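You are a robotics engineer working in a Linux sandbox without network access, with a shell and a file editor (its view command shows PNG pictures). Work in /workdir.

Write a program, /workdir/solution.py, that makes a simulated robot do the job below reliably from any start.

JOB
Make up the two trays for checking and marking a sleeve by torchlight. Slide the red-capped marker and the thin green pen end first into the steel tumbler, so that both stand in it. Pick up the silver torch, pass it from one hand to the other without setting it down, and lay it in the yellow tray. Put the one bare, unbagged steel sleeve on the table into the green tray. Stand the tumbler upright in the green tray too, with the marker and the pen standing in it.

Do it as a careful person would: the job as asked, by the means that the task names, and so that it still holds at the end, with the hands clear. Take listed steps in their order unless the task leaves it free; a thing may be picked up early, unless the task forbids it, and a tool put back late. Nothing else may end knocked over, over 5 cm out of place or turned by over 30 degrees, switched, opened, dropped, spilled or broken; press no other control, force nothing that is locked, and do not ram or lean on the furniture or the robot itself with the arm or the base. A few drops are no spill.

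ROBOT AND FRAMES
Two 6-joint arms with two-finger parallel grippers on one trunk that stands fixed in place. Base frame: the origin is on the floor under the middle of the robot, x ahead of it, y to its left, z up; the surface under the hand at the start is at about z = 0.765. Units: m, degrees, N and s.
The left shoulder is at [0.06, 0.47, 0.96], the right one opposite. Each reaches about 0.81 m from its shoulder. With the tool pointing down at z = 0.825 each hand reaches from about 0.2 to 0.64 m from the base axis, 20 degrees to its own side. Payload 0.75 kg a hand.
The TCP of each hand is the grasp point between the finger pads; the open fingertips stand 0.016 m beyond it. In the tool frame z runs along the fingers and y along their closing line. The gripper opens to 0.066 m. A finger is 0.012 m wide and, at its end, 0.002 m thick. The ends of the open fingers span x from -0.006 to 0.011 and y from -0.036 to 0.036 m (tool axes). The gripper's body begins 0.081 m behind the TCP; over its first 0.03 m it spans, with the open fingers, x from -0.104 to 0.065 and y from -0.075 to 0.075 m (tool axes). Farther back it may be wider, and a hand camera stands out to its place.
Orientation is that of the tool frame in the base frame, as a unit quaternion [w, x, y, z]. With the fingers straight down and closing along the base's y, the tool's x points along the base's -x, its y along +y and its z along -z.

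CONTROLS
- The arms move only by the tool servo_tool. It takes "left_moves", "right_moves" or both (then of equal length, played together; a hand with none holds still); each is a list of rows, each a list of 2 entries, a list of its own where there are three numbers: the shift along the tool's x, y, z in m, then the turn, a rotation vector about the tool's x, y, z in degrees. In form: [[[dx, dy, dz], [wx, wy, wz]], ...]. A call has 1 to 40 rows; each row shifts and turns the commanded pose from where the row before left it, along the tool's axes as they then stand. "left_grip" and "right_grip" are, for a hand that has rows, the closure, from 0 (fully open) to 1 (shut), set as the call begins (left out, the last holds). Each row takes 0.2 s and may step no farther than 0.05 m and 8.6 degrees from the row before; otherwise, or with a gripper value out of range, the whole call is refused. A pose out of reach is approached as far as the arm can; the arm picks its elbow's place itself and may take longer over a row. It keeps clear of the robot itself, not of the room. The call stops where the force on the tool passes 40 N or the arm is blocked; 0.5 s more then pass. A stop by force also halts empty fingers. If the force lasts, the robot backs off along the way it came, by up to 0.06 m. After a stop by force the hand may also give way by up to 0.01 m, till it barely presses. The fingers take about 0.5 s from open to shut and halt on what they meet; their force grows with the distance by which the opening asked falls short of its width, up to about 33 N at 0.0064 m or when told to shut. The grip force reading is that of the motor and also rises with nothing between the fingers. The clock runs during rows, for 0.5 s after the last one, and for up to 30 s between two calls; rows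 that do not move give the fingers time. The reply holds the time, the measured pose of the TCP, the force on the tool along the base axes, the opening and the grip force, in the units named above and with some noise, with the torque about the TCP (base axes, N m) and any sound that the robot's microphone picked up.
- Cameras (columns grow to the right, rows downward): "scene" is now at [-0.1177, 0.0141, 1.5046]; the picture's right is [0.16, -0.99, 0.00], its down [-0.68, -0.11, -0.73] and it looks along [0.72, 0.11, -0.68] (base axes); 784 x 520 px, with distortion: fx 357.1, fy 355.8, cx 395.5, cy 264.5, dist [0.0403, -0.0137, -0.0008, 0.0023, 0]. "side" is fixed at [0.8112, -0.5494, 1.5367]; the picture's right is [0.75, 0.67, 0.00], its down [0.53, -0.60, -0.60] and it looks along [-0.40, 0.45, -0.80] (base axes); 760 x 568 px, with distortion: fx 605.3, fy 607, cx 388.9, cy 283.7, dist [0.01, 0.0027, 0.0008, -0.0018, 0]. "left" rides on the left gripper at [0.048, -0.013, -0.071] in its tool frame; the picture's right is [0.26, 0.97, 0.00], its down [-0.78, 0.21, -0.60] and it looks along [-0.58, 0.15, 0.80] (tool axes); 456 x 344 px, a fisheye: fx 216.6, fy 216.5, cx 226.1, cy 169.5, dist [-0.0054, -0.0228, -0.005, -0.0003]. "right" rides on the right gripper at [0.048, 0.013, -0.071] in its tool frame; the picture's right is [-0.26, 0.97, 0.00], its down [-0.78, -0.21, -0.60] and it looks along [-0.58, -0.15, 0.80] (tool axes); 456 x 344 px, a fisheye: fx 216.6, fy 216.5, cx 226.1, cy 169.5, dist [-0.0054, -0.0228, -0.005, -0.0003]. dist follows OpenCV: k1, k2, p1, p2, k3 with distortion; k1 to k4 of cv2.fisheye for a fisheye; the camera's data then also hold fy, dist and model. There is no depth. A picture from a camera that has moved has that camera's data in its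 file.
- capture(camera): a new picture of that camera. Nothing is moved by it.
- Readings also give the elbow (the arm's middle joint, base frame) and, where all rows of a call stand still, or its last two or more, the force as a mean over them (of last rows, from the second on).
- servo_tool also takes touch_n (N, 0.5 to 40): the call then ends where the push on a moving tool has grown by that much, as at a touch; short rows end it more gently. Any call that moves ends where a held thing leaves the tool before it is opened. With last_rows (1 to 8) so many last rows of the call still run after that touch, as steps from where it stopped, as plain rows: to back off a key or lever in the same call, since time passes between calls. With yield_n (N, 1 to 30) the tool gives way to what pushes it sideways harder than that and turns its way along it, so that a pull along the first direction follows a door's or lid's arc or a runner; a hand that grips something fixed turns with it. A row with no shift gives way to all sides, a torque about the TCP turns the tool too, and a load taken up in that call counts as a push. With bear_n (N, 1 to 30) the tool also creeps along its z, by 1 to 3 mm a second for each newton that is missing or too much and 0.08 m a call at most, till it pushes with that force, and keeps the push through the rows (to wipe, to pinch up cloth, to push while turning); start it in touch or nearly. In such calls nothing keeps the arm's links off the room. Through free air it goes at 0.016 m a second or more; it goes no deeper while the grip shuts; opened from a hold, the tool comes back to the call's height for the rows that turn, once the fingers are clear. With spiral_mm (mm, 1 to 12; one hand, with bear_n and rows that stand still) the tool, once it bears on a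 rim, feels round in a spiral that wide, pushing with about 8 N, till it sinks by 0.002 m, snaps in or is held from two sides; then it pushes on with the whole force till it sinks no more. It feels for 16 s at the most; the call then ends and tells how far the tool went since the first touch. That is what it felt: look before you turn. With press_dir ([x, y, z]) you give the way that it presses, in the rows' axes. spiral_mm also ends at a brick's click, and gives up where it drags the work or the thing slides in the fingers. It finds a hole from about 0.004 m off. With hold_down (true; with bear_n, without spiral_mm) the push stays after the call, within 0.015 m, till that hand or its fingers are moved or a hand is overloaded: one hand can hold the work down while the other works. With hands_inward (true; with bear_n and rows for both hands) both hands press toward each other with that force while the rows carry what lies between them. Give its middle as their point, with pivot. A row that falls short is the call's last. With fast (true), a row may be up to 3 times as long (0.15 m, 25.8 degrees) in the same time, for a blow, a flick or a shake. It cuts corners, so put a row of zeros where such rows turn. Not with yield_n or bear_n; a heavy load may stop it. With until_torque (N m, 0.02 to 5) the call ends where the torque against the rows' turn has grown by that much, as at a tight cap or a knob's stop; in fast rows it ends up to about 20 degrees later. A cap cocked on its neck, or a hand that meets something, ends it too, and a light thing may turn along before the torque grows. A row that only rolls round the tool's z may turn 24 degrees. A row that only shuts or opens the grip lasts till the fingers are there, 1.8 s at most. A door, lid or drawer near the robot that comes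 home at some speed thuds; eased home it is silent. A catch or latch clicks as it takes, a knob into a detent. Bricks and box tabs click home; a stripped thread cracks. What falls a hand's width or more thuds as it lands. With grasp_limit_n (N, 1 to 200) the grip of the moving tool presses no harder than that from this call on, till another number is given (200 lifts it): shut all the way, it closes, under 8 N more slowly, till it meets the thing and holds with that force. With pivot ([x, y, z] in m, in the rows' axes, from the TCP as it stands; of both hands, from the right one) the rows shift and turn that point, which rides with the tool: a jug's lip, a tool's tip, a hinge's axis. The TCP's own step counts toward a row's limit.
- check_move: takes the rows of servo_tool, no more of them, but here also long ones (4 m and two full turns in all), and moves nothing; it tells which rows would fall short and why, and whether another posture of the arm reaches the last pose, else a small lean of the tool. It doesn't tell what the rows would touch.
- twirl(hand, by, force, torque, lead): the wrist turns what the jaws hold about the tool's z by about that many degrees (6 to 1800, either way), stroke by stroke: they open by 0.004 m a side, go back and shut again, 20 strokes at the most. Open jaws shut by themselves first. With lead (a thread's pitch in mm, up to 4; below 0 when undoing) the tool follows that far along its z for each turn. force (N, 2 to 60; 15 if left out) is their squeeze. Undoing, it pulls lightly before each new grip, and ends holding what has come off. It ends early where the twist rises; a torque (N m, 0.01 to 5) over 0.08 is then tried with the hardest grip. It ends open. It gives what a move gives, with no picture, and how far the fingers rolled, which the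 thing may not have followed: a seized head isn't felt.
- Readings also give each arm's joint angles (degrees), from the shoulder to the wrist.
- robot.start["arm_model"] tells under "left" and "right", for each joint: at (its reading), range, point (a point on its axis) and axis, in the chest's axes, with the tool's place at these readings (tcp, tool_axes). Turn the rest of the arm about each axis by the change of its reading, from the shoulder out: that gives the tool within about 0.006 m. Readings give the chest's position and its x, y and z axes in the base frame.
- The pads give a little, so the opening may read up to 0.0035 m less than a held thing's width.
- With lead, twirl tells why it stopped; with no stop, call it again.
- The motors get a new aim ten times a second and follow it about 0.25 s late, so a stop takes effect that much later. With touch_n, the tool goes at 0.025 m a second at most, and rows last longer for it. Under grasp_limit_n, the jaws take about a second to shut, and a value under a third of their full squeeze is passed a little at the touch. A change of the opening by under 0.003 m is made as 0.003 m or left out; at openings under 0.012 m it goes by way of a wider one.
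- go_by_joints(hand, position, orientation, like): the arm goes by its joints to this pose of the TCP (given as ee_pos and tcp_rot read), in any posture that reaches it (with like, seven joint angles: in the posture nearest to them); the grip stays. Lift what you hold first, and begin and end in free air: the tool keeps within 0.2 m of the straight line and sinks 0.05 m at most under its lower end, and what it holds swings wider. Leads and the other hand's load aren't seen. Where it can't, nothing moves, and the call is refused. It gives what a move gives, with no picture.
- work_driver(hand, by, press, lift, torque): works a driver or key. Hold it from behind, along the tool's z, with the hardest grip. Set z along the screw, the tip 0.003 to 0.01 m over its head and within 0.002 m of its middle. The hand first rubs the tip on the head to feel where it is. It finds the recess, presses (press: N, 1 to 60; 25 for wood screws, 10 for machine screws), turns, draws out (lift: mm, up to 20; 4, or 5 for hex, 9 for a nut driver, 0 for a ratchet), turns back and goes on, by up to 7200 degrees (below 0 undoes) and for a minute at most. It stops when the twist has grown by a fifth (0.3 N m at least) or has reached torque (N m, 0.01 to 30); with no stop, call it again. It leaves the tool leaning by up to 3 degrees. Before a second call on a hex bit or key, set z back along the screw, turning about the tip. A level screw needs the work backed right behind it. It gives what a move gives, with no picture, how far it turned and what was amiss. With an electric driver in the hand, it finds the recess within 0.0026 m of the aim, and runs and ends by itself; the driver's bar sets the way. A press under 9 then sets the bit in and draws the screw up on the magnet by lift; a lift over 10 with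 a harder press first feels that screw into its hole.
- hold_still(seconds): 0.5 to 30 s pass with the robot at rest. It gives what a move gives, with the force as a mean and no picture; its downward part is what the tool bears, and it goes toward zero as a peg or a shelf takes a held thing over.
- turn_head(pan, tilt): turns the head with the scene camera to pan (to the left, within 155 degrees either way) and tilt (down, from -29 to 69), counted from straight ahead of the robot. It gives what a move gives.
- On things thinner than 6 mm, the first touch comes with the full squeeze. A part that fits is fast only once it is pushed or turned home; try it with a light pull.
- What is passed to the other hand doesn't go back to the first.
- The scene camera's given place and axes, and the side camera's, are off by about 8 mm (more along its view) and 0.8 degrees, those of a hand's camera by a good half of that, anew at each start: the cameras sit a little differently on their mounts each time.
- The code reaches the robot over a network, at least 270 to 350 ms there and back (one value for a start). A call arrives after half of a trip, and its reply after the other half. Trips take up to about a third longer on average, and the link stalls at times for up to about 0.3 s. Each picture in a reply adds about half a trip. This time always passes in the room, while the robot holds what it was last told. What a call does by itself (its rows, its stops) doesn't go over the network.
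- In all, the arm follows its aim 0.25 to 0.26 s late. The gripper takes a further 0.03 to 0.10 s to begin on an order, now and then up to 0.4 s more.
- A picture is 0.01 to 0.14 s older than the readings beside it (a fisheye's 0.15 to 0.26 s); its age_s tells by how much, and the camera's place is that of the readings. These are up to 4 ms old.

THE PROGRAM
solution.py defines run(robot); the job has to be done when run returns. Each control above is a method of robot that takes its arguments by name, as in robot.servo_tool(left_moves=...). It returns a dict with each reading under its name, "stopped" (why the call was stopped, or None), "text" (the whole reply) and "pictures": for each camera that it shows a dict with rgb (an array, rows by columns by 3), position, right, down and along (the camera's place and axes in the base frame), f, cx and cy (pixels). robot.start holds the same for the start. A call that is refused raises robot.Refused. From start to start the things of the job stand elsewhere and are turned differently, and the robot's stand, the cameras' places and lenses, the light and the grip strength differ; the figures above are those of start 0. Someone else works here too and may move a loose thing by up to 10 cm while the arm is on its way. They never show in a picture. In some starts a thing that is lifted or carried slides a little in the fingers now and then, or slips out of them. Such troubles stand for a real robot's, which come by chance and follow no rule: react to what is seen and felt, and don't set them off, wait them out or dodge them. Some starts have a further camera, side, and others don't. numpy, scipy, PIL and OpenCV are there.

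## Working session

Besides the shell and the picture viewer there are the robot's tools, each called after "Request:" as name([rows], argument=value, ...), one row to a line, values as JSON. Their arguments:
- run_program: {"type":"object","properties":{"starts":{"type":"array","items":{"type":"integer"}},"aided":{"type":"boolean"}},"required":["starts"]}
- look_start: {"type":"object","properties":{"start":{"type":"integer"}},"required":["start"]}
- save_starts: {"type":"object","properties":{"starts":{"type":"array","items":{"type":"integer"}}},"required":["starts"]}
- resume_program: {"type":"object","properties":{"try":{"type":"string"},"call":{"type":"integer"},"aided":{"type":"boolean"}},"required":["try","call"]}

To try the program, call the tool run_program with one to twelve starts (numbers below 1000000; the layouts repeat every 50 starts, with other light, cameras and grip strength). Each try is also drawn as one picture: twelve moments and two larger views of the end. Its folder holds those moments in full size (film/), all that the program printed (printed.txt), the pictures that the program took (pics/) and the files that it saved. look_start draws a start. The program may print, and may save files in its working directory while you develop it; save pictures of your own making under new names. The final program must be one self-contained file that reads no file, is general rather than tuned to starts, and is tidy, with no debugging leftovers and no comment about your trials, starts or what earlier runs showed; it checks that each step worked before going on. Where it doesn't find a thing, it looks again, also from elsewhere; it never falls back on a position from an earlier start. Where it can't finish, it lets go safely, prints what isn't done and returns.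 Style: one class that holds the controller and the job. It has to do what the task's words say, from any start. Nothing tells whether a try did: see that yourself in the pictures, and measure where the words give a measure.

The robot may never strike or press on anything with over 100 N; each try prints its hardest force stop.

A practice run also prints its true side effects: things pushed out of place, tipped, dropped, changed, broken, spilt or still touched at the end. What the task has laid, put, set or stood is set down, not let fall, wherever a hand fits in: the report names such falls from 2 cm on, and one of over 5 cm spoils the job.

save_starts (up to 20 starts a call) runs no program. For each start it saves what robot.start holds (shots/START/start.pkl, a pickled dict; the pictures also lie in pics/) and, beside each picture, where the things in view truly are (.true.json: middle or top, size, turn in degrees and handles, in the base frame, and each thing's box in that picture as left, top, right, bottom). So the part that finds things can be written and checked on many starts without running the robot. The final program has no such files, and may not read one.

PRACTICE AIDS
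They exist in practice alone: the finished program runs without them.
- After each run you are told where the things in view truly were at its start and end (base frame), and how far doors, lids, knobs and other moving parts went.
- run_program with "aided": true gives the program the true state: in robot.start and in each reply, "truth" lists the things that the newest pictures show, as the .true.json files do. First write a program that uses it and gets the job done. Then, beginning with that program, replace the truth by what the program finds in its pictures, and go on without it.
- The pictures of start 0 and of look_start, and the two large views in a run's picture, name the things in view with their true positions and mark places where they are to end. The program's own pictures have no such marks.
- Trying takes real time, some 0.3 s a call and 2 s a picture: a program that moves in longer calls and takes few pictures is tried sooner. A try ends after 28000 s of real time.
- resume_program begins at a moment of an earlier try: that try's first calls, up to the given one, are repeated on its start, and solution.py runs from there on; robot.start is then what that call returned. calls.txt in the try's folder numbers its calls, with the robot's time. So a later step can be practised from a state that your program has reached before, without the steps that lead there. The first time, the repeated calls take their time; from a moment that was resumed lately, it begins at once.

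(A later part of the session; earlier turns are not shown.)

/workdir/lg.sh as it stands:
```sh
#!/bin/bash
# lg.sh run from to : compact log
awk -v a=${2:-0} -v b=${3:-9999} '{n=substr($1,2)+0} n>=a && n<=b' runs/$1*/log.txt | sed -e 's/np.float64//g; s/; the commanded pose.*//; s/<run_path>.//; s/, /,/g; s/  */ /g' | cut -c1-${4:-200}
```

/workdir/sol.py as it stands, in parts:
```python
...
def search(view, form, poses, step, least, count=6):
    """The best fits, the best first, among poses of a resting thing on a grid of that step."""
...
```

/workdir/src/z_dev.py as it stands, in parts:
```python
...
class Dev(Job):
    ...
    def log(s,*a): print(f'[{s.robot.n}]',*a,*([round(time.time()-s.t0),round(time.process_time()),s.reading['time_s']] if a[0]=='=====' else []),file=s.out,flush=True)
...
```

```bash
cd /workdir; cat src/d_arms.py
```

```text
# -------------------------------------------------------------------- arms
# Joints count as on the right arm. Costs are pure numbers: 0 is easy, 1 a little awkward.

AWKWARD, IMPOSSIBLE = 13.0, 30.0
SHOULDER = {"left": np.array([0.06, 0.47, 0.96]), "right": np.array([0.06, -0.47, 0.96])}
UPPER_ARM, ELBOW_OFFSET, FOREARM, TOOL = 0.3059, np.arctan2(0.06, 0.3), 0.3, 0.1997
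LOWEST, HIGHEST = DEG * np.array([[-120, -95, 39, -170, 10, -170], [120, 69, 152, 170, 123, 170]])
LEEWAY = DEG * np.array([10, 8, 25, 25, 25, 25])
DOWN = np.diag([-1.0, 1.0, -1.0])
# Weight and friction leave each joint this far beyond its command, after it rose or fell.
LAG_RISING, LAG_FALLING = DEG * np.array([[-0.13, 0.35, -0.05, -0.15, -0.15, -0.2], [0.13, 2.3, 0.7, 0.18, 0.3, 0.2]])

WIDEST, PAD_X, TIP_Z = 0.066, 0.003, 0.016
# Sections of a finger: z, x from and to, y from and to beyond half the opening.
FINGER = np.array([(-0.081, -0.027, 0.031, 0.006, 0.030), (-0.052, -0.026, 0.031, 0.006, 0.030),
                   (-0.040, -0.021, 0.020, 0.005, 0.027), (-0.014, -0.0115, 0.0145, 0.003, 0.015),
                   (TIP_Z, -0.002, 0.009, 0.0, 0.003)])
FINGER_CORNERS = np.array([(np.interp(z, *FINGER[:, [0, x]].T), np.interp(z, *FINGER[:, [0, y]].T), z)
                           for z in TIP_Z - np.array([0, 6, 13, 21, 30, 39, 48, 56, 68, 82, 97]) / 1000
                           for x in (1, 2) for y in (3, 4)])
# The rail, the camera and the motor of a hand, each from one corner to the other, and points on them and the wrist.
HAND_BOXES = np.array([[(-0.022, -0.075, -0.113), (0.022, 0.075, -0.081)],
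                       [(0.030, -0.024, -0.110), (0.067, 0.024, -0.067)],
                       [(-0.104, -0.023, -0.135), (-0.022, 0.023, -0.087)]])
HAND_BODY = np.vstack([vec(*grid(*map(np.linspace, low, high, counts)))
                       for (low, high), counts in zip(HAND_BOXES, ((2, 7, 2), (2, 3, 2), (4, 2, 2)))]
                      + [0.04 * circle(6) + z * UP for z in (-0.15, -0.2, -0.24)])


def other(hand):
    return HANDS[1 - HANDS.index(hand)]


def forward(hand, angles):
    """The tool's poses at these joint angles."""
    swing, lift, bend, roll, pitch, spin = np.moveaxis(angles, -1, 0)
    upper_arm, forearm = about_z(swing) @ about_y(lift + ELBOW_OFFSET), about_z(swing) @ about_y(lift + bend)
    axes = forearm @ about_z(roll) @ about_y(pitch) @ about_z(spin)
    return pose(SHOULDER[hand] + UPPER_ARM * upper_arm[..., 2] + FOREARM * forearm[..., 2] + TOOL * axes[..., 2], axes)


def joints(hand, poses):
    """Joint angles for poses of the tool, with the elbow up; out of reach, those of a stretched arm."""
    x, y, z = np.moveaxis(poses[..., :3, 3] - TOOL * poses[..., :3, 2] - SHOULDER[hand], -1, 0)
    span = np.clip(np.sqrt(x * x + y * y + z * z), 0.05, UPPER_ARM + FOREARM - 1e-4)
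    swing, slope = np.arctan2(y, x), np.arctan2(np.hypot(x, y), z)
    lift = slope - np.arccos((UPPER_ARM ** 2 + span ** 2 - FOREARM ** 2) / (2 * UPPER_ARM * span)) - ELBOW_OFFSET
    fall = slope + np.arccos((FOREARM ** 2 + span ** 2 - UPPER_ARM ** 2) / (2 * FOREARM * span))
    wrist = about_y(-fall) @ about_z(-swing) @ poses[..., :3, :3]
    return np.stack([swing, lift, fall - lift, np.arctan2(wrist[..., 1, 2], wrist[..., 0, 2]),
                     np.arccos(np.clip(wrist[..., 2, 2], -1, 1)), np.arctan2(wrist[..., 2, 1], -wrist[..., 2, 0])], -1)


def sway(hand, angles):
    """The tool's twist for a unit turn of each joint, one column a joint."""
    at, near = forward(hand, angles), forward(hand, angles + 1e-5 * np.eye(6))
    return np.hstack([(near - at)[:, :3, 3], turn_of(near[:, :3, :3] @ at[:3, :3].T)]).T / 1e-5


def joint_cost(angles):
    """The cost of being near the ends of the joints' ranges."""
    margin = np.minimum(angles - LOWEST, HIGHEST - angles) / LEEWAY
    return (2 * np.clip(1 - margin, 0, 3) ** 2 + 8 * np.clip(1 - 4 * margin, 0, 1) + IMPOSSIBLE * (margin < 0)).sum(-1)


def pinch_cost(room, margin):
    """The cost of passing with less room than the margin."""
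    return 4 * np.clip(1 - room / margin, 0, 2) ** 2 + IMPOSSIBLE * (room < -0.003)


def finger_points(side, gap):
    return (FINGER_CORNERS + np.multiply.outer(gap, (0, 0.5, 0))[..., None, :]) * (1, side, 1)


def hand_points(gap):
    """Points on the hand, in the tool's frame, for each opening."""
    body = np.broadcast_to(HAND_BODY, np.shape(gap) + HAND_BODY.shape)
    return np.concatenate([finger_points(-1, gap), finger_points(1, gap), body], -2)


def body_distance(points):
    """About how far points, in the tool's frame, are from the body of the hand."""
    points = points[..., None, :]
    return np.maximum(HAND_BOXES[:, 0] - points, points - HAND_BOXES[:, 1]).max(-1).min(-1)


def fingers_distance(points, gap):
    """About how far points, in the tool's frame, are from the fingers and what is between them."""
    x, y, z = np.moveaxis(points, -1, 0)
    x_from, x_to, _, y_to = (np.interp(z, FINGER[:, 0], column) for column in FINGER.T[1:])
    return np.max([x_from - x, x - x_to, abs(y) - gap / 2 - y_to, z - TIP_Z], 0)


def backed(poses, by):
    """Poses of the tool drawn back along its fingers."""
    return shifted(poses, -by * poses[..., :3, 2])


def between(values, places, marks=None):
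    """Rows interpolated at these places; the given rows stand at marks, or evenly from 0 to 1."""
    marks = np.linspace(0, 1, len(values)) if marks is None else marks
    return np.stack([np.interp(places, marks, column) for column in values.T], -1)


def row_steps(poses):
    """The shifts and the turns (degrees) from each pose to the next, in its own axes."""
    steps = inverse(poses[:-1]) @ poses[1:]
    return steps[:, :3, 3], turn_of(steps[:, :3, :3]) / DEG


def cheapest(costs, dear_costs, batch=150, most=3000):
    """The index and total of the best option. dear_costs(indices) is asked only where it may matter."""
    order, best, total = np.argsort(costs)[:most], None, IMPOSSIBLE
    for first in range(0, len(order), batch):
        some = order[first:first + batch]
        some = some[costs[some] < total]
        if not len(some):
            break
        totals = costs[some] + dear_costs(some)
        if totals.min() < total:
            best, total = some[totals.argmin()], totals.min()
    return best, total


# ------------------------------------------------------------------ grasps
# A grasp is a pose of the tool in the thing's frame, with the opening before it and a cost.

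# Standard deviations of a held thing's twist in the tool's axes: as it settles, and after a slip.
ROD_PLAY = [(0.005, 0.001, 0.003, 0.015, 0.08, 0.015), (0.02, 0.001, 0.01, 0.015, 0.24, 0.015)]
SWING_PLAY = (0.006, 0.006, 0.006, 0.08, 0.2, 0.08)
WALL_PLAY = [(0.004, 0.001, 0.004, 0.04, 0.05, 0.04), (0.008, 0.002, 0.008, 0.25, 0.2, 0.25)]
# Where the torch would pass, in the tool's frame, if it swung down about the pads.
TORCH_SWING = np.vstack([radius * circle(16)[:8, [0, 2, 1]] + (0, aside, 0)
                         for radius in (0.06, 0.085, 0.11) for aside in (-0.02, 0.02)])


def grasp_set(point, axes, depth, gap, cost, widths, play=ROD_PLAY):
    """Grasps that have the point on the pads' middle line, that deep behind the fingertips.
    widths: the least and the most that the fingers read when they hold the thing and nothing else."""
    poses = pose(point, axes) @ pose(vec(-PAD_X, 0, depth - TIP_Z), np.eye(3))
    return Record(poses=poses, gap=gap + 0 * cost, cost=cost, widths=widths, play=play)


def along_axis(place, facing, tilt, roll):
    """Tool axes and points for grasps across a lying thing, at a place on its axis."""
    axes = about_z(roll) @ about_y(-np.pi / 2) @ about_z(np.pi * (facing < 0)) @ about_y(tilt) @ DOWN
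    return vec(0, 0, place), axes


def pen_grasps(name, upper_end, widths):
    """Near one end, best the one that is to stand up, with the fingertips at the table
    and the hand leaning away from the other end."""
    end, tilt, spare = grid((-1, 1), DEG * np.array([0, 10, 18, 26]), (0.012, 0.018, 0.026))
    radius, length = SHAPES[name].rest[2, 3], SHAPES[name].walls[-1, 0]
    depth = (min(radius + 0.001, 0.008) - 0.0055 * np.sin(tilt)) / np.cos(tilt)
    cost = 0.4 * abs(tilt - 18 * DEG) / (10 * DEG) + 30 * (0.026 - spare) + 0.4 * (end != upper_end)
    return grasp_set(*along_axis(end * (length - 0.024), end, tilt, 0), depth, 2 * radius + spare, cost, widths)


def torch_grasps(places, rolls, gaps):
    """Across the shaft, best near the neck, where the torch is in balance."""
    place, facing, tilt, roll, gap = grid(places, (-1, 1), DEG * np.array([-38, -27, -14, 0, 14, 27, 38]),
                                          DEG * np.array(rolls), gaps)
    depth = (0.015 - 0.0055 * abs(np.sin(tilt))) / np.cos(tilt)
    cost = 3 * tilt ** 2 + 2 * (abs(roll) - abs(roll).min()) + 200 * (place.max() - place)
    return grasp_set(*along_axis(place, facing, tilt, roll), depth, gap, cost, (0.019, 0.034))


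def wall_grasps(radius, height, depth, taper, gap, widths):
    """One finger inside and one outside the wall, whose top is at that radius and height."""
    around, facing, tilt = grid(np.arange(24) * 15 * DEG, (-1, 1), DEG * 10.5 * np.arange(-5, 6))
    frame = pose(0 * UP, about_z(around)) @ pose((0, radius, height), about_x(-taper))
    axes = about_z(np.pi * (facing < 0)) @ about_y(tilt) @ DOWN
    cost = 5 * tilt ** 2 + 6 * (abs(tilt) > 45 * DEG)
    grasps = grasp_set(vec(0, 0, -0.3 * depth * np.cos(tilt)), axes, 0.7 * depth, gap, cost, widths, WALL_PLAY)
    grasps.poses = frame @ grasps.poses
    return grasps


def righting_grasps():
    """Across the narrow part of a tipped tumbler. To stand it up, the hand has to lean towards its mouth."""
    facing, tilt, roll = grid((-1, 1), DEG * np.array([-40, -25, 0, 20, 30, 40]), DEG * np.arange(-2, 3) * 14)
    return grasp_set(*along_axis(0.028, facing, facing * tilt, roll), 0.012, WIDEST, abs(roll), (0.048, 0.063))


GRASPS = {"marker": pen_grasps("marker", 1, (0.011, 0.024)), "pen": pen_grasps("pen", -1, (0.003, 0.016)),
          "torch": torch_grasps([0.014], (-10, 0, 10), (0.040, 0.052)),
          "sleeve": wall_grasps(0.027, 0.035, 0.024, 0.0, 0.034, (0.002, 0.022)),
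          "tumbler": wall_grasps(0.0345, TUMBLER_HEIGHT, 0.030, 6 * DEG, 0.026, (0.0012, 0.010))}
TAKE_OVER, RIGHTING = torch_grasps((-0.016, -0.023), (-130, -112, 112, 130), [0.042]), righting_grasps()


def in_tumbler(name, foot, towards, lean, end):
    """Poses of a pen in the tumbler's frame: its lower end at foot, leaning towards that
    bearing, with its own z up (end 1) or down (end -1)."""
    axes = about_z(towards) @ about_y(lean)
    flip = np.where(np.reshape(end, (-1, 1, 1)) > 0, about_z(np.pi), about_y(np.pi))
    return pose(foot + TUMBLER_FLOOR * UP + SHAPES[name].walls[-1, 0] * axes[..., 2], axes @ flip)


def stances(name):
    """The ways in which a pen may stand in the tumbler."""
    radius = SHAPES[name].rest[2, 3]
    feet = (0.024 - radius) * np.vstack([0 * UP, circle(6) / 2, circle(12)])
    tops = (0.035 - radius) * np.vstack([0 * UP, circle(6) / 3, circle(14) * 2 / 3, circle(28)])
    foot, top, end = grid(np.arange(len(feet)), np.arange(len(tops)), (-1, 1))
    x, y, _ = (tops[top] - feet[foot]).T
    lean = np.arctan2(np.hypot(x, y), TUMBLER_HEIGHT - TUMBLER_FLOOR)
    return in_tumbler(name, feet[foot], np.arctan2(y, x), lean, end)


STANCES, PEN_AXIS = {name: stances(name) for name in PENS}, axial(-0.068, 0.068, 12)
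```

```bash
cd /workdir; diff src_old6/e_job.py src/e_job.py; cat src/z_dev.py; cat rp.py; cat > sl.py <<'EOF'
import glob,re,sys,numpy as np
rows=[]
for f in sorted(glob.glob('runs/02[2-9]*/log.txt')):
    L=[l for l in open(f) if re.match(r'\[\d+\] (slide|travel|pressed|grip) ',l)]
    for i in range(2,len(L)-1):
        if ' pressed ' in L[i] and re.search(r'grip \w+ 0 ->',L[i+1]) and ' slide ' in L[i-2]:
            e=[np.array(eval(re.search(r'err (\[.*?\])',L[k]).group(1).replace('np.float64',''))) for k in (i-3,i-2,i-1,i) if 'err' in L[k]]
            rows.append((np.linalg.norm(e[-3]),f.split('/')[1],L[i].split()[0],e[-3].round(0).tolist(),e[-2].round(0).tolist(),e[-1].round(0).tolist(),L[i+1].split()[5]))
n=np.array([r[0] for r in rows]); print(len(n),np.percentile(n,[50,90,97,99]))
for r in sorted(rows,reverse=True)[:22]: print(*r[1:])
EOF
python sl.py
```

```text
281c281,282
<         slipped.score -= 0.08 + 0.015 * slipped.strain ** 2
---
>         sure = SHAPES[name].sure if name in PENS else 0.3
>         slipped.score -= 0.08 + (0.05 if settled.score > sure else 0.015) * slipped.strain ** 2
283c284
<         hold.seen = found.score > (0.32 if name == "torch" else self.form(name).sure)
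---
>         hold.seen = found.score > sure
537,538c538
<         if short + beyond > 0.003:
<             self.command(hand, np.linspace(aimed, self.posture(hand) - self.lag[hand], 4))
---
>         self.command(hand, np.linspace(aimed, self.posture(hand) - self.lag[hand], 4))
971c971
<         """Gives what the step gives, or None after a setback."""
---
>         """Gives what the step gives, or None after a setback. From that, an empty hand draws back first."""
976c976
<         for hand in HANDS:
---
>         for hand in sorted(HANDS, key=lambda hand: bool(self.load(hand))):


# ================= development tail
import pickle, time, traceback
STAGE = "all"
NAMES={'marker pen':'marker','pen':'pen','torch':'torch','bare steel sleeve':'sleeve','steel tumbler':'tumbler','green bore-ok tray':'green tray','yellow sample tray':'yellow tray'}
_fit=fit; FITS=[]
def fit(view,form,at,spread,least=.5):
    f=_fit(view,form,at,spread,least); FITS.append((form,at,f)); return f
def r1(v,k=1): return np.round(np.asarray(v,float),k).tolist()
class Spy:
    def __init__(s,robot): s._r=robot; s.n=0; s.truth={}; s.start=robot.start; s.Refused=robot.Refused
    def __getattr__(s,k):
        f=getattr(s._r,k)
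        def g(**kw):
            s.n+=1; r=f(**kw)
            if k=='capture': s.truth={NAMES[t['name']]:t for t in r.get('truth') or [] if t['name'] in NAMES and 'centre' in t}
            return r
        return g
class Dev(Job):
    def __init__(s,robot):
        s.out=open('log.txt','w'); s.rec=[]; s.t0=time.time(); super().__init__(Spy(robot))
    def log(s,*a): print(f'[{s.robot.n}]',*a,*([round(time.time()-s.t0),round(time.process_time()),s.reading['time_s']] if a[0]=='=====' else []),file=s.out,flush=True)
    def rep(s,tag,hand,goal):
        t=s.tool(hand); s.log(tag,hand,r1(goal[:3,3],3),'err',r1((t-goal)[:3,3]*1000),r1(turn_of(t[:3,:3]@goal[:3,:3].T)/DEG),'q',r1(s.posture(hand)/DEG,0),'F',s.reading[hand+'_contact_force'],'w',s.opening(hand),s.reading[hand+'_grasp_force'])
    def slide(s,hand,goal,*a,**k):
        try: return super().slide(hand,goal,*a,**k)
        finally: s.rep('slide',hand,goal)
    def travel(s,hand,goal,*a,**k):
        try: super().travel(hand,goal,*a,**k)
        finally: s.rep('travel',hand,goal)
    def press(s,hand,goal,*a):
        r=super().press(hand,goal,*a); s.rep('pressed',hand,goal); return r
    def set_grip(s,hand,gap):
        super().set_grip(hand,gap); s.log('grip',hand,round(gap,3),'->',s.opening(hand),s.reading[hand+'_grasp_force'],'F',s.reading[hand+'_contact_force'])
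    def plan_pick(s,hand,name,goal):
        p=super().plan_pick(hand,name,goal); s.log('plan_pick',hand,name,goal,p and (round(float(p.cost),2),'gap',float(p.gap),'z',r1(p.end[:3,2],2),'x',r1(p.end[:3,0],2))); return p
    def attempt(s,step,*a):
        def g(*a):
            try: return step(*a)
            except Setback as e: s.log('RECOVER',e); raise
        return super().attempt(g,*a)
    def sight_standing(s,v,n):
        e=s.evidence[n].copy(); r=super().sight_standing(v,n); s.st[n]=round(float((s.evidence[n]-np.maximum(e-e.max(),-2.5)).max()),2) if (s.evidence[n]!=e).any() else 'low'; return r
    def last_look(s,name,goal):
        del FITS[:]; r=None; hand=s.held[name].hand; h0=s.held[name].pose
        try:
            r=super().last_look(name,goal); return r
        finally:
            h=s.held[name].pose; s.log('GONE?',goal,not r,round(float(s.share(s.v,goal)),2),[(round(float(f.score),2),round(float(f.strain),1)) for _,_,f in FITS],'seat moved',r1((h-h0)[:3,3]*1000),r1(turn_of(h[:3,:3]@h0[:3,:3].T)/DEG))
            cv2.imwrite(f'o{s.robot.n:03d}_{hand}.jpg',cv2.resize(s.v.lens['rgb'][...,::-1],None,fx=2,fy=2,interpolation=cv2.INTER_CUBIC))
    def has_swung(s,name):
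        r=super().has_swung(name); v=s.v; at=s.pose_of(name); s.log('SWUNG?',name,r,r1(at[:3,2],2),r1(at[:3,3],3),s.robot.truth.get(name))
        im=cv2.resize(v.lens['rgb'][...,::-1],None,fx=2,fy=2,interpolation=cv2.INTER_CUBIC)
        for u in pixels(v.lens,carry(inverse(v.pose)@at,marks(v,s.form(name),at)[0])): cv2.circle(im,tuple((((u+.5)*2-.5)*8).round().astype(int).tolist()),8,(255,0,255),-1,cv2.LINE_AA,3)
        cv2.imwrite(f'o{s.robot.n:03d}_scene.jpg',im); return r
    def take_view(s,camera):
        s.v=super().take_view(camera); return s.v
    def look(s,camera,*wanted):
        before=pickle.dumps({k:getattr(s,k) for k in('reading','state','cov','resting','held','standing','mount','last_posture','torch_taker','evidence','blocked','missed','tipped','checked','relayed','regrasped') if k!='reading' or 'pictures' not in s.reading or not s.reading['pictures']})
        del FITS[:]; s.st={}; seen=super().look(camera,*wanted); v=s.v; T=s.robot.truth
        s.rec.append(dict(n=s.robot.n,camera=camera,wanted=wanted,before=before,pic={k:x for k,x in v.lens.items() if k!='rgb'},truth=T,seen=seen,tool={h:s.tool(h) for h in HANDS},at={n:s.pose_of(n) for n in s.known()},pose=v.pose))
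        e=s.state[s.part[camera]] if camera=='scene' else np.r_[(s.tool(camera)-s.read_pose(camera))[:3,3],turn_of(s.tool(camera)[:3,:3]@s.read_pose(camera)[:3,:3].T)]; s.log('LOOK',camera,wanted[:2],'d',r1(e[:3]*1000),'e',r1(e[3:]/DEG))
        im=cv2.resize(v.lens['rgb'][...,::-1],None,fx=2,fy=2,interpolation=cv2.INTER_CUBIC); m=cv2.resize(v.clear,None,fx=2,fy=2,interpolation=cv2.INTER_NEAREST)==0; im[m,0]=im[m,0]//2+50
        for n in SHAPES:
            F=[f for form,at,f in FITS if form is SHAPES[n] or form is SHAPES[n].sought or n=='tumbler' and (form is TIPPED_TUMBLER or form is TIPPED_TUMBLER.sought)]
            if not F and n not in s.standing: continue
            txt=''
            if n in s.known():
                at=s.pose_of(n); c=carry(at,np.array([[0,0,SHAPES[n].walls[[0,-1],0].mean()]]))[0]
                if n in T: txt=f"est-true {r1((c-T[n]['centre'])*1000)} tilt {T[n].get('tilt')}"
                if n in s.held: h=s.held[n].pose; txt+=f' held {r1(h[:3,3]*1000)} axis {r1(h[:3,2],3)}'
                P=marks(v,s.form(n),at)[0]; txt+=' TIPPED'*s.is_tipped(n)
                for u in pixels(v.lens,carry(inverse(v.pose)@at,P)): cv2.circle(im,tuple((((u+.5)*2-.5)*8).round().astype(int).tolist()),8,(255,0,255) if n in seen else (0,255,255),-1,cv2.LINE_AA,3)
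            s.log('    ',n,'ok' if n in seen else 'MISS',[(round(float(f.score),2),round(float(f.share),2),round(float(f.strain),1)) for f in (F if len(F)<3 else F[:1]+sorted(F[1:-1],key=lambda f:-f.score)[:2]+F[-1:])],s.st.get(n,''),txt)
        cv2.imwrite(f'o{s.robot.n:03d}_{camera}.jpg',im)
        return seen
    def advance(s,name):
        if name!=getattr(s,'now',0): s.log('=====',name); s.now=name
        return super().advance(name)
def run(robot):
    j=Dev(robot)
    try: j.run()
    except SystemExit: pass
    except Exception: j.log(traceback.format_exc()); print(traceback.format_exc()[-700:])
    pickle.dump(j.rec,open('rec.pkl','wb')); j.log('time',j.reading['time_s'],time.time()-j.t0)
"""replay helpers"""
from ev0 import *
import sol,os,types
class Unp(pickle.Unpickler): pass
def runs(pat): return sorted(d for p in pat.split(',') for d in glob.glob(f'runs/{p}*') if os.path.exists(d+'/rec.pkl'))
def recs(d):
    R=pickle.load(open(d+'/rec.pkl','rb')); F=sorted(f for f in glob.glob(d+'/pics/*.png') if '/000_' not in f); F.sort(key=lambda f:int(f.split('/')[-1].split('_')[0]))
    C=[int(l.split()[0]) for l in open(d+'/calls.txt') if l.strip().endswith('capture')]; F=dict(zip(C,F))
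    for r in R:
        f=F[r['n']]
        assert r['camera'] in f,(r['n'],f); r['file']=f; r['run']=d[5:]
    return R
def picture(r): return dict(r['pic'],rgb=cv2.imread(r['file'])[...,::-1].copy())
def true_pose(n,t,like=None):
    c=np.array(t['centre'])
    if n in PENS:
        if c[2]<0.78: return resting(SHAPES[n],*c[:2],t['yaw']*DEG)
        return None
    if n=='torch': return resting(SHAPES[n],*c[:2],t['yaw']*DEG,TABLE+.002*(c[2]>9)) if c[2]<.79 else None
    h=SHAPES[n].walls[-1,0]/2
    return resting(SHAPES[n],*c[:2],t['yaw']*DEG,TABLE if c[2]-h<.7665 else c[2]-h) if c[2]-h<.772 and t['tilt']<5 else None
class Fake:
    Refused=Exception
    def __init__(s,r): s.r=r; s.start=pickle.loads(r['before']).get('reading') or pickle.load(open('shots/0/start.pkl','rb'))
    def capture(s,camera): return {'pictures':{camera:picture(s.r)}}
def job_at(r,cls=Job):
    j=cls(Fake(r))
    for k,v in pickle.loads(r['before']).items(): setattr(j,k,v)
    return j

def pic_of(d,n):
    F=sorted(f for f in glob.glob(d+'/pics/*.png') if '/000_' not in f); F.sort(key=lambda f:int(f.split('/')[-1].split('_')[0]))
    C=[int(l.split()[0]) for l in open(d+'/calls.txt') if l.strip().endswith('capture')]
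    return dict(zip(C,F))[n]
440 [1.63248205 3.43859897 5.20384863 5.98469485]
028_start150 [132] [7.0, 3.0, 26.0] [-10.0, -5.0, -31.0] [-17.0, -10.0, -56.0] 0.0
023_start83 [145] [-4.0, 3.0, -6.0] [2.0, -1.0, 1.0] [2.0, -1.0, 1.0] 0.013
026_start121 [104] [-1.0, 1.0, 7.0] [-1.0, 2.0, -1.0] [2.0, 3.0, -2.0] 0.0117
025_start112 [38] [4.0, 1.0, 5.0] [-1.0, 0.0, 3.0] [-1.0, 0.0, -0.0] 0.0077
028_start131 [66] [2.0, -2.0, 5.0] [-0.0, 0.0, -0.0] [-0.0, 0.0, -0.0] 0.0261
025_start120 [36] [-2.0, -3.0, -4.0] [1.0, -1.0, 5.0] [2.0, 1.0, 3.0] 0.008
026_start130 [135] [0.0, -1.0, 6.0] [0.0, -0.0, -0.0] [3.0, -2.0, 0.0] 0.0045
028_start152 [63] [-0.0, 1.0, 6.0] [1.0, -0.0, 2.0] [1.0, -3.0, -1.0] 0.0081
026_start125 [14] [1.0, 0.0, 5.0] [-0.0, -0.0, 2.0] [0.0, -3.0, -1.0] 0.0191
026_start125 [42] [2.0, -1.0, 5.0] [2.0, 0.0, 4.0] [4.0, -2.0, 1.0] 0.0079
023_start82 [163] [4.0, -1.0, 4.0] [0.0, -2.0, 0.0] [0.0, -2.0, 0.0] 0.0035
026_start121 [205] [3.0, -2.0, 4.0] [0.0, 0.0, -1.0] [0.0, -1.0, -0.0] 0.005
024_start101 [54] [-4.0, -3.0, -2.0] [-1.0, -2.0, 4.0] [-0.0, -1.0, 2.0] 0.008
024_start103 [173] [2.0, -2.0, 4.0] [0.0, 1.0, -0.0] [0.0, 1.0, -0.0] 0.0031
026_start121 [322] [4.0, -2.0, 2.0] [1.0, -1.0, 2.0] [2.0, -3.0, 3.0] 0.0046
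023_start86 [126] [0.0, 1.0, 5.0] [0.0, -1.0, -0.0] [0.0, -1.0, -0.0] 0.0041
028_start139 [172] [-0.0, -1.0, 5.0] [0.0, 0.0, -1.0] [0.0, 1.0, -2.0] 0.0116
023_start89 [148] [-1.0, -1.0, 4.0] [0.0, 0.0, 0.0] [0.0, 0.0, 0.0] 0.0114
028_start152 [37] [0.0, -1.0, 4.0] [-1.0, -0.0, 1.0] [-0.0, 1.0, -3.0] 0.0189
024_start101 [68] [-2.0, -3.0, -2.0] [-0.0, -2.0, 5.0] [0.0, -1.0, 2.0] 0.008
025_start117 [153] [-1.0, 2.0, -4.0] [-1.0, -1.0, 0.0] [-1.0, -1.0, 0.0] 0.0049
023_start86 [102] [-1.0, 3.0, -3.0] [2.0, -3.0, 3.0] [2.0, -3.0, 3.0] 0.0119
```

```bash
cd /workdir; ./lg.sh 028_start139 60 107 210 | grep -v -E "\] (marker|pen|sleeve|green tray|tumbler|yellow tray) (ok|MISS)"; echo ...; ./lg.sh 028_start139 135 165 210 | grep -v -E "\] (marker|pen|sleeve|green tray|tumbler|yellow tray) (ok|MISS)"
```

```text
[60] grip left 0.04 -> 0.04 0.1 F [2.6,0.0,6.1]
[61] travel left [0.449,0.419,0.854] err [0.5,2.3,0.2] [0.2,0.2,0.2] q [-7.0,13.0,116.0,-1.0,41.0,82.0] F [3.0,-0.2,-9.1] w 0.04 0.0
[62] slide left [0.455,0.418,0.82] err [-1.3,-1.3,-0.4] [-0.0,-0.2,-0.4] q [-8.0,18.0,117.0,-2.0,34.0,82.0] F [-0.4,1.2,6.7] w 0.04 0.0
[63] slide left [0.461,0.416,0.786] err [1.7,-1.2,1.5] [-0.1,-0.0,0.2] q [-8.0,24.0,115.0,-2.0,30.0,82.0] F [-9.6,1.4,5.5] w 0.04 0.1
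[64] pressed left [0.461,0.416,0.786] err [4.5,-1.6,2.3] [-0.4,-0.5,0.5] q [-8.0,24.0,115.0,-2.0,30.0,82.0] F [-11.7,1.4,2.9] w 0.04 0.0
[65] grip left 0 -> 0.0274 20.4 F [-11.7,2.0,2.4]
[66] LOOK left () d [-2.8,4.4,0.9] e [-0.4,0.4,0.4]
[66] torch ok [(0.69,0.39,0.8),(0.68,0.4,0.3)] est-true [-4.2,2.5,0.3] tilt 4 held [18.9,0.0,-1.0] axis [-1.0,0.005,0.027]
[67] slide left [0.466,0.415,0.837] err [-3.1,0.1,-3.4] [0.3,0.8,-0.5] q [-8.0,18.0,113.0,-1.0,39.0,81.0] F [0.1,0.5,-12.5] w 0.0272 20.5
[68] LOOK left () d [-2.8,4.0,0.7] e [-0.5,0.4,0.4]
[68] torch ok [(0.65,0.39,0.7),(0.68,0.41,0.6)] est-true [-3.8,2.1,-1.3] tilt 4 held [18.5,0.2,-0.6] axis [-1.0,0.004,0.02]
[69] travel left [0.378,-0.0,0.84] err [-1.9,1.2,-0.9] [0.2,-0.4,-0.1] q [-46.0,36.0,96.0,-78.0,32.0,19.0] F [-8.7,10.3,4.3] w 0.0271 20.1
[70] LOOK left () d [2.6,4.4,1.3] e [-0.3,0.1,0.6]
[70] torch ok [(0.61,0.39,0.7),(0.58,0.43,0.5)] est-true [-2.7,-1.8,1.5] tilt 62 held [19.6,-0.1,-0.3] axis [-1.0,-0.0,0.003]
[70] plan_pick right torch yellow tray (7.72,'gap',0.042,'z',[0.62,0.7,-0.35],'x',[-0.79,0.54,-0.3])
[72] travel right [0.303,-0.048,0.903] err [-2.8,2.1,-6.5] [-0.0,2.4,0.2] q [67.0,18.0,130.0,-153.0,38.0,-122.0] F [2.2,3.8,5.1] w 0.066 0.0
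[73] LOOK right ('torch',) d [-17.0,7.0,-0.2] e [-0.4,0.3,3.2]
[73] torch ok [(0.51,0.68,3.0)] est-true [-1.9,-2.0,-0.2] tilt 62 held [19.6,-0.1,-0.3] axis [-1.0,-0.0,0.003]
[73] plan_pick right torch yellow tray (6.16,'gap',0.042,'z',[0.61,0.71,-0.36],'x',[-0.79,0.53,-0.3])
[74] grip right 0.042 -> 0.042 0.2 F [2.3,-1.6,4.8]
[75] travel right [0.301,-0.053,0.862] err [1.4,0.4,3.0] [0.4,-0.1,-0.0] q [65.0,25.0,131.0,-155.0,48.0,-120.0] F [1.6,4.3,5.7] w 0.042 0.1
[76] slide right [0.322,-0.028,0.849] err [-0.2,-0.2,-2.0] [-0.3,0.0,0.1] q [63.0,30.0,124.0,-156.0,45.0,-120.0] F [-6.9,-9.9,5.9] w 0.042 0.1
[77] slide right [0.344,-0.004,0.837] err [0.1,0.1,-0.1] [-0.1,0.1,0.1] q [62.0,35.0,116.0,-157.0,43.0,-120.0] F [-7.4,-11.3,6.8] w 0.042 0.0
[78] pressed right [0.344,-0.004,0.837] err [0.4,0.5,-0.1] [0.1,0.1,0.1] q [62.0,35.0,116.0,-158.0,43.0,-120.0] F [-4.9,-9.6,6.6] w 0.042 0.1
[79] grip right 0 -> 0.0269 19.8 F [-5.5,-8.3,4.0]
[80] grip left 0.066 -> 0.066 0.0 F [-0.1,1.0,-1.0]
[81] slide left [0.376,0.053,0.879] err [0.1,0.1,1.5] [0.1,0.5,-0.0] q [-41.0,25.0,105.0,-73.0,36.0,17.0] F [10.1,-11.3,-7.8] w 0.066 0.1
[82] travel left [0.28,0.47,1.06] err [-1.7,0.8,4.0] [-0.4,-1.4,0.1] q [-0.0,-28.0,115.0,0.0,91.0,-0.0] F [12.7,-1.2,5.1] w 0.066 0.0
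[83] LOOK right () d [-17.9,8.0,-3.9] e [-1.9,0.1,3.7]
[83] torch ok [(0.68,0.59,1.8),(0.7,0.67,1.6)] est-true [0.1,-7.1,0.8] tilt 64 held [-15.4,-0.3,7.2] axis [-0.793,-0.006,0.609]
[85] travel right [0.626,-0.126,0.894] err [-2.3,-3.9,-3.1] [-0.3,-0.2,0.0] q [18.0,49.0,63.0,69.0,49.0,-116.0] F [-22.2,-8.0,1.8] w 0.0265 20.3
[86] LOOK right ('yellow tray','torch') d [-4.8,6.9,-5.9] e [-2.6,-1.4,0.7]
[86] torch ok [(0.5,0.52,1.7),(0.55,0.5,0.9)] est-true [4.7,2.5,-0.1] tilt 141 held [-11.3,0.4,11.7] axis [-0.718,-0.009,0.696]
[86] RECOVER the right hand finds no way to set the torch down
[87] slide right [0.627,-0.131,0.943] err [0.8,-0.5,-8.9] [-0.5,0.7,-0.1] q [18.0,46.0,60.0,63.0,52.0,-108.0] F [-2.5,-1.1,-12.0] w 0.0265 19.8
[88] travel right [0.28,-0.47,1.06] err [-4.0,-1.9,6.5] [1.2,-2.0,-0.4] q [-3.0,-28.0,115.0,4.0,93.0,-2.0] F [12.0,-1.2,4.9] w 0.0265 20.2
[89] LOOK scene ('yellow tray',) d [-7.7,-8.8,-1.3] e [0.1,-1.0,-0.4]
[89] RECOVER the right hand finds no way to set the torch down
[90] LOOK scene () d [-8.1,-8.7,-1.4] e [0.1,-1.0,-0.4]
[90] RECOVER the right hand finds no way to set the torch down
[91] LOOK scene () d [-8.4,-8.5,-1.4] e [0.1,-1.0,-0.4]
[92] travel right [0.454,-0.45,0.9] err [-1.6,0.1,-6.4] [0.0,1.0,0.5] q [2.0,15.0,103.0,3.0,64.0,2.0] F [-15.3,-2.0,-1.2] w 0.0265 20.0
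[93] slide right [0.454,-0.45,0.85] err [0.1,0.9,0.9] [-0.2,0.2,-0.3] q [2.0,19.0,106.0,2.0,56.0,3.0] F [2.8,0.0,5.9] w 0.0265 19.8
[94] slide right [0.447,-0.45,0.845] err [1.0,0.1,-0.6] [0.2,0.1,0.0] q [2.0,19.0,109.0,3.0,54.0,3.0] F [15.6,1.9,-4.9] w 0.0265 20.4
[95] slide right [0.431,-0.45,0.83] err [0.8,-0.1,1.7] [0.2,-0.5,0.2] q [2.0,18.0,113.0,3.0,50.0,3.0] F [15.4,-0.8,-4.5] w 0.0265 19.4
[96] slide right [0.417,-0.45,0.808] err [0.8,0.4,-0.3] [-0.1,-0.2,0.0] q [2.0,19.0,117.0,2.0,45.0,3.0] F [4.7,-0.8,6.5] w 0.0264 20.2
[97] slide right [0.409,-0.45,0.778] err [2.4,0.3,5.8] [0.1,-0.6,-0.2] q [2.0,21.0,120.0,3.0,40.0,3.0] F [2.5,-1.5,20.3] w 0.026 20.0
[98] pressed right [0.409,-0.45,0.781] err [2.4,0.3,2.8] [0.1,-0.7,-0.2] q [2.0,21.0,120.0,3.0,39.0,3.0] F [4.0,-1.3,9.7] w 0.0259 20.2
[99] grip right 0.042 -> 0.0419 0.0 F [4.0,0.1,5.7]
[100] slide right [0.41,-0.45,0.854] err [-1.4,-0.2,2.1] [0.2,0.2,-0.4] q [2.0,11.0,117.0,3.0,52.0,4.0] F [-2.0,0.0,-9.7] w 0.0419 0.0
[101] travel right [0.28,-0.47,1.06] err [-0.6,-1.8,1.3] [-0.1,-1.0,-0.2] q [-2.0,-27.0,115.0,3.0,92.0,-0.0] F [1.4,1.8,-8.8] w 0.0419 0.1
[102] grip right 0.066 -> 0.0659 0.1 F [-2.0,0.3,-3.6]
[103] LOOK scene ('torch','yellow tray') d [-8.8,-8.3,-1.7] e [0.0,-1.0,-0.4]
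[103] torch MISS [(0.25,1.0,2.5),(0.19,1.0,1.4),(0.18,1.0,2.1),(0.09,1.0,1.7)] est-true [-0.1,3.7,1.7] tilt 108
[104] travel right [0.363,-0.453,0.96] err [-0.8,0.8,-2.7] [-0.0,0.8,0.1] q [2.0,-6.0,117.0,3.0,72.0,-0.0] F [2.2,-0.7,6.6] w 0.0659 0.1
[105] LOOK right ('torch','torch') d [1.3,-1.0,1.3] e [-2.2,-1.8,2.3]
[105] torch ok [(0.31,1.0,1.8)] est-true [2.8,-0.4,1.7] tilt 108
[105] plan_pick right torch yellow tray (5.12,'gap',0.04,'z',[-0.41,-0.14,-0.9],'x',[-0.91,0.1,0.4])
[105] plan_pick right torch yellow tray (5.12,'gap',0.04,'z',[-0.41,-0.14,-0.9],'x',[-0.91,0.1,0.4])
[106] travel right [0.505,-0.432,0.92] err [4.8,-2.6,28.8] [-1.5,-4.3,-0.8] q [6.0,37.0,60.0,-4.0,106.0,13.0] F [-20.8,-1.8,22.3] w 0.0659 0.1
[107] LOOK right ('torch',) d [2.8,2.1,2.2] e [-2.2,-2.0,1.7]
[107] torch ok [(0.34,0.9,0.5)] est-true [2.9,-1.7,1.7] tilt 108
[107] plan_pick right torch yellow tray (4.95,'gap',0.04,'z',[-0.41,-0.14,-0.9],'x',[-0.91,0.1,0.4])
...
[135] slide right [0.577,-0.008,0.941] err [-1.8,-0.5,-11.4] [-0.6,1.0,0.1] q [35.0,49.0,50.0,36.0,44.0,103.0] F [-1.6,0.1,-11.0] w 0.0305 19.8
[136] travel right [0.28,-0.47,1.06] err [-5.4,0.5,5.5] [1.1,-2.7,-0.3] q [-2.0,-29.0,116.0,4.0,92.0,-1.0] F [11.3,1.3,3.3] w 0.0304 20.2
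[137] LOOK scene ('yellow tray',) d [-8.1,-8.9,-3.4] e [0.1,-1.1,-0.1]
[138] SWUNG? torch False [0.82,-0.02,0.58] [0.253,-0.47,1.062] {'name': 'torch','centre': [0.274,-0.464,1.049],'size': [0.167,0.044,0.044],'yaw': -10.0,'tilt': 95,'foot_top_z': [0.964,1.134],'handles': [[0.261,
[139] travel right [0.659,-0.128,0.851] err [-4.3,-1.0,-18.9] [-0.2,1.5,0.2] q [20.0,60.0,48.0,50.0,47.0,79.0] F [-26.1,-9.4,4.2] w 0.0304 19.3
[140] LOOK right ('yellow tray','torch') d [-2.6,5.1,-2.4] e [-2.5,-1.8,0.7]
[140] torch MISS [(0.3,0.53,4.4),(0.42,0.67,2.3)] est-true [-10.0,6.2,27.3] tilt 87 held [21.3,-1.0,2.9] axis [-0.844,-0.001,-0.536]
[141] travel right [0.459,-0.128,0.811] err [1.9,-0.5,2.2] [-0.1,-0.0,-0.3] q [30.0,33.0,109.0,103.0,26.0,24.0] F [-9.7,-8.4,5.2] w 0.0304 19.8
[142] LOOK right ('yellow tray','torch') d [-8.5,-1.2,-4.6] e [-2.9,-0.9,1.8]
[142] torch MISS [(0.12,0.65,2.0),(0.45,0.69,2.3)] est-true [-12.7,0.9,25.6] tilt 85 held [21.3,-1.0,2.9] axis [-0.844,-0.001,-0.536]
[142] RECOVER the right hand does not see the torch and the yellow tray as it expects
[143] slide right [0.462,-0.131,0.941] err [-2.7,0.4,-2.8] [0.0,0.3,0.1] q [31.0,17.0,105.0,63.0,30.0,69.0] F [-1.7,-0.5,-11.9] w 0.0304 20.4
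[144] travel right [0.28,-0.47,1.06] err [-0.8,-2.0,5.4] [0.5,-1.6,0.0] q [-2.0,-27.0,115.0,3.0,92.0,-1.0] F [12.2,-1.0,3.8] w 0.0304 20.3
[145] LOOK scene () d [-8.2,-8.1,-3.3] e [0.1,-1.1,-0.1]
[146] SWUNG? torch False [0.83,-0.01,0.56] [0.258,-0.473,1.062] {'name': 'torch','centre': [0.279,-0.465,1.05],'size': [0.167,0.044,0.044],'yaw': -7.0,'tilt': 96,'foot_top_z': [0.964,1.135],'handles': [[0.265,-
[147] travel right [0.445,-0.45,0.874] err [-2.4,0.0,-7.9] [0.1,1.0,0.3] q [2.0,16.0,108.0,3.0,59.0,2.0] F [-12.6,-1.3,0.3] w 0.0302 19.8
[148] slide right [0.445,-0.45,0.824] err [2.5,1.4,2.5] [-0.1,0.0,-0.3] q [2.0,21.0,110.0,3.0,51.0,3.0] F [2.9,1.3,6.3] w 0.0293 20.6
[149] slide right [0.447,-0.45,0.821] err [-0.4,0.7,0.5] [-0.1,-0.1,-0.3] q [2.0,21.0,110.0,3.0,50.0,3.0] F [4.1,2.1,6.8] w 0.0293 20.2
[150] slide right [0.452,-0.45,0.812] err [-2.4,-0.5,-2.3] [0.3,0.0,-0.0] q [2.0,23.0,110.0,3.0,49.0,2.0] F [-14.8,0.2,4.0] w 0.0293 20.0
[151] slide right [0.458,-0.45,0.798] err [0.3,-1.0,-0.1] [-0.2,0.4,-0.2] q [2.0,26.0,108.0,3.0,48.0,3.0] F [-13.2,-0.7,4.4] w 0.0293 20.2
[152] slide right [0.462,-0.45,0.778] err [4.7,0.3,13.8] [0.2,-1.4,0.2] q [2.0,27.0,107.0,3.0,46.0,2.0] F [-19.2,-1.5,22.8] w 0.0295 20.7
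[153] pressed right [0.462,-0.45,0.781] err [5.7,0.6,7.2] [0.3,-1.3,0.4] q [2.0,28.0,107.0,3.0,46.0,2.0] F [-6.3,-0.5,3.2] w 0.0272 20.3
[154] grip right 0.04 -> 0.0402 0.1 F [-6.0,-0.2,-0.2]
[155] slide right [0.466,-0.45,0.858] err [-1.9,-1.2,3.4] [-0.3,-0.1,-0.1] q [2.0,18.0,105.0,3.0,57.0,2.0] F [-2.7,-1.1,-10.0] w 0.0402 0.0
[156] travel right [0.28,-0.47,1.06] err [-1.5,-1.0,4.3] [0.2,-1.4,0.0] q [-1.0,-27.0,115.0,3.0,92.0,-0.0] F [10.0,1.2,4.2] w 0.0402 0.2
[157] grip right 0.066 -> 0.066 0.1 F [10.9,-0.1,7.3]
[158] LOOK scene ('torch','yellow tray') d [-8.9,-7.6,-3.4] e [0.1,-1.1,-0.2]
[158] torch ok [(0.32,1.0,1.6)] est-true [0.5,-7.5,1.7] tilt 108
[158] plan_pick right torch yellow tray (5.38,'gap',0.04,'z',[-0.41,0.01,-0.91],'x',[-0.91,0.02,0.41])
[158] plan_pick right torch yellow tray (5.38,'gap',0.04,'z',[-0.41,0.01,-0.91],'x',[-0.91,0.02,0.41])
[159] travel right [0.492,-0.452,0.922] err [4.6,-2.2,37.1] [-1.7,-4.9,-1.7] q [1.0,31.0,66.0,3.0,103.0,5.0] F [8.9,0.7,5.0] w 0.0656 0.1
[159] RECOVER the right hand was stopped in row 13 (right hand): the force on the tool passed its limit at 40 N (the readings are from after the stop)
[160] grip right 0.066 -> 0.0659 0.0 F [-18.2,0.1,-5.6]
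[161] slide right [0.514,-0.453,1.008] err [-0.5,0.2,-3.3] [0.1,0.8,-0.0] q [1.0,36.0,50.0,3.0,116.0,5.0] F [-26.7,0.0,-9.3] w 0.066 0.1
[161] ===== sleeve 1113 71 422.5
[162] travel right [0.28,-0.47,1.06] err [-0.3,-1.5,5.3] [-0.1,-1.4,0.1] q [-1.0,-27.0,114.0,3.0,93.0,-0.0] F [11.1,-0.1,7.3] w 0.066 0.2
[163] LOOK scene ('sleeve','green tray') d [-9.0,-7.7,-3.6] e [0.1,-1.1,-0.2]
[163] torch ok [(0.33,1.0,0.8)] est-true [0.5,-7.5,1.7] tilt 108
[163] plan_pick left sleeve green tray (1.03,'gap',0.034,'z',[0.0,0.0,-1.0],'x',[-0.88,0.48,0.0])
[163] plan_pick right sleeve green tray None
[163] plan_pick left sleeve green tray (1.03,'gap',0.034,'z',[0.0,0.0,-1.0],'x',[-0.88,0.48,0.0])
[164] travel left [0.452,0.237,0.942] err [0.8,-1.7,-8.7] [-0.4,1.1,-0.0] q [-31.0,23.0,82.0,-0.0,75.0,-2.0] F [-12.9,9.0,-1.7] w 0.066 0.1
[165] LOOK left ('sleeve',) d [-1.4,3.7,1.0] e [-0.4,0.3,0.0]
[165] plan_pick left sleeve green tray (0.55,'gap',0.034,'z',[0.0,0.0,-1.0],'x',[-0.88,0.48,0.0])
```

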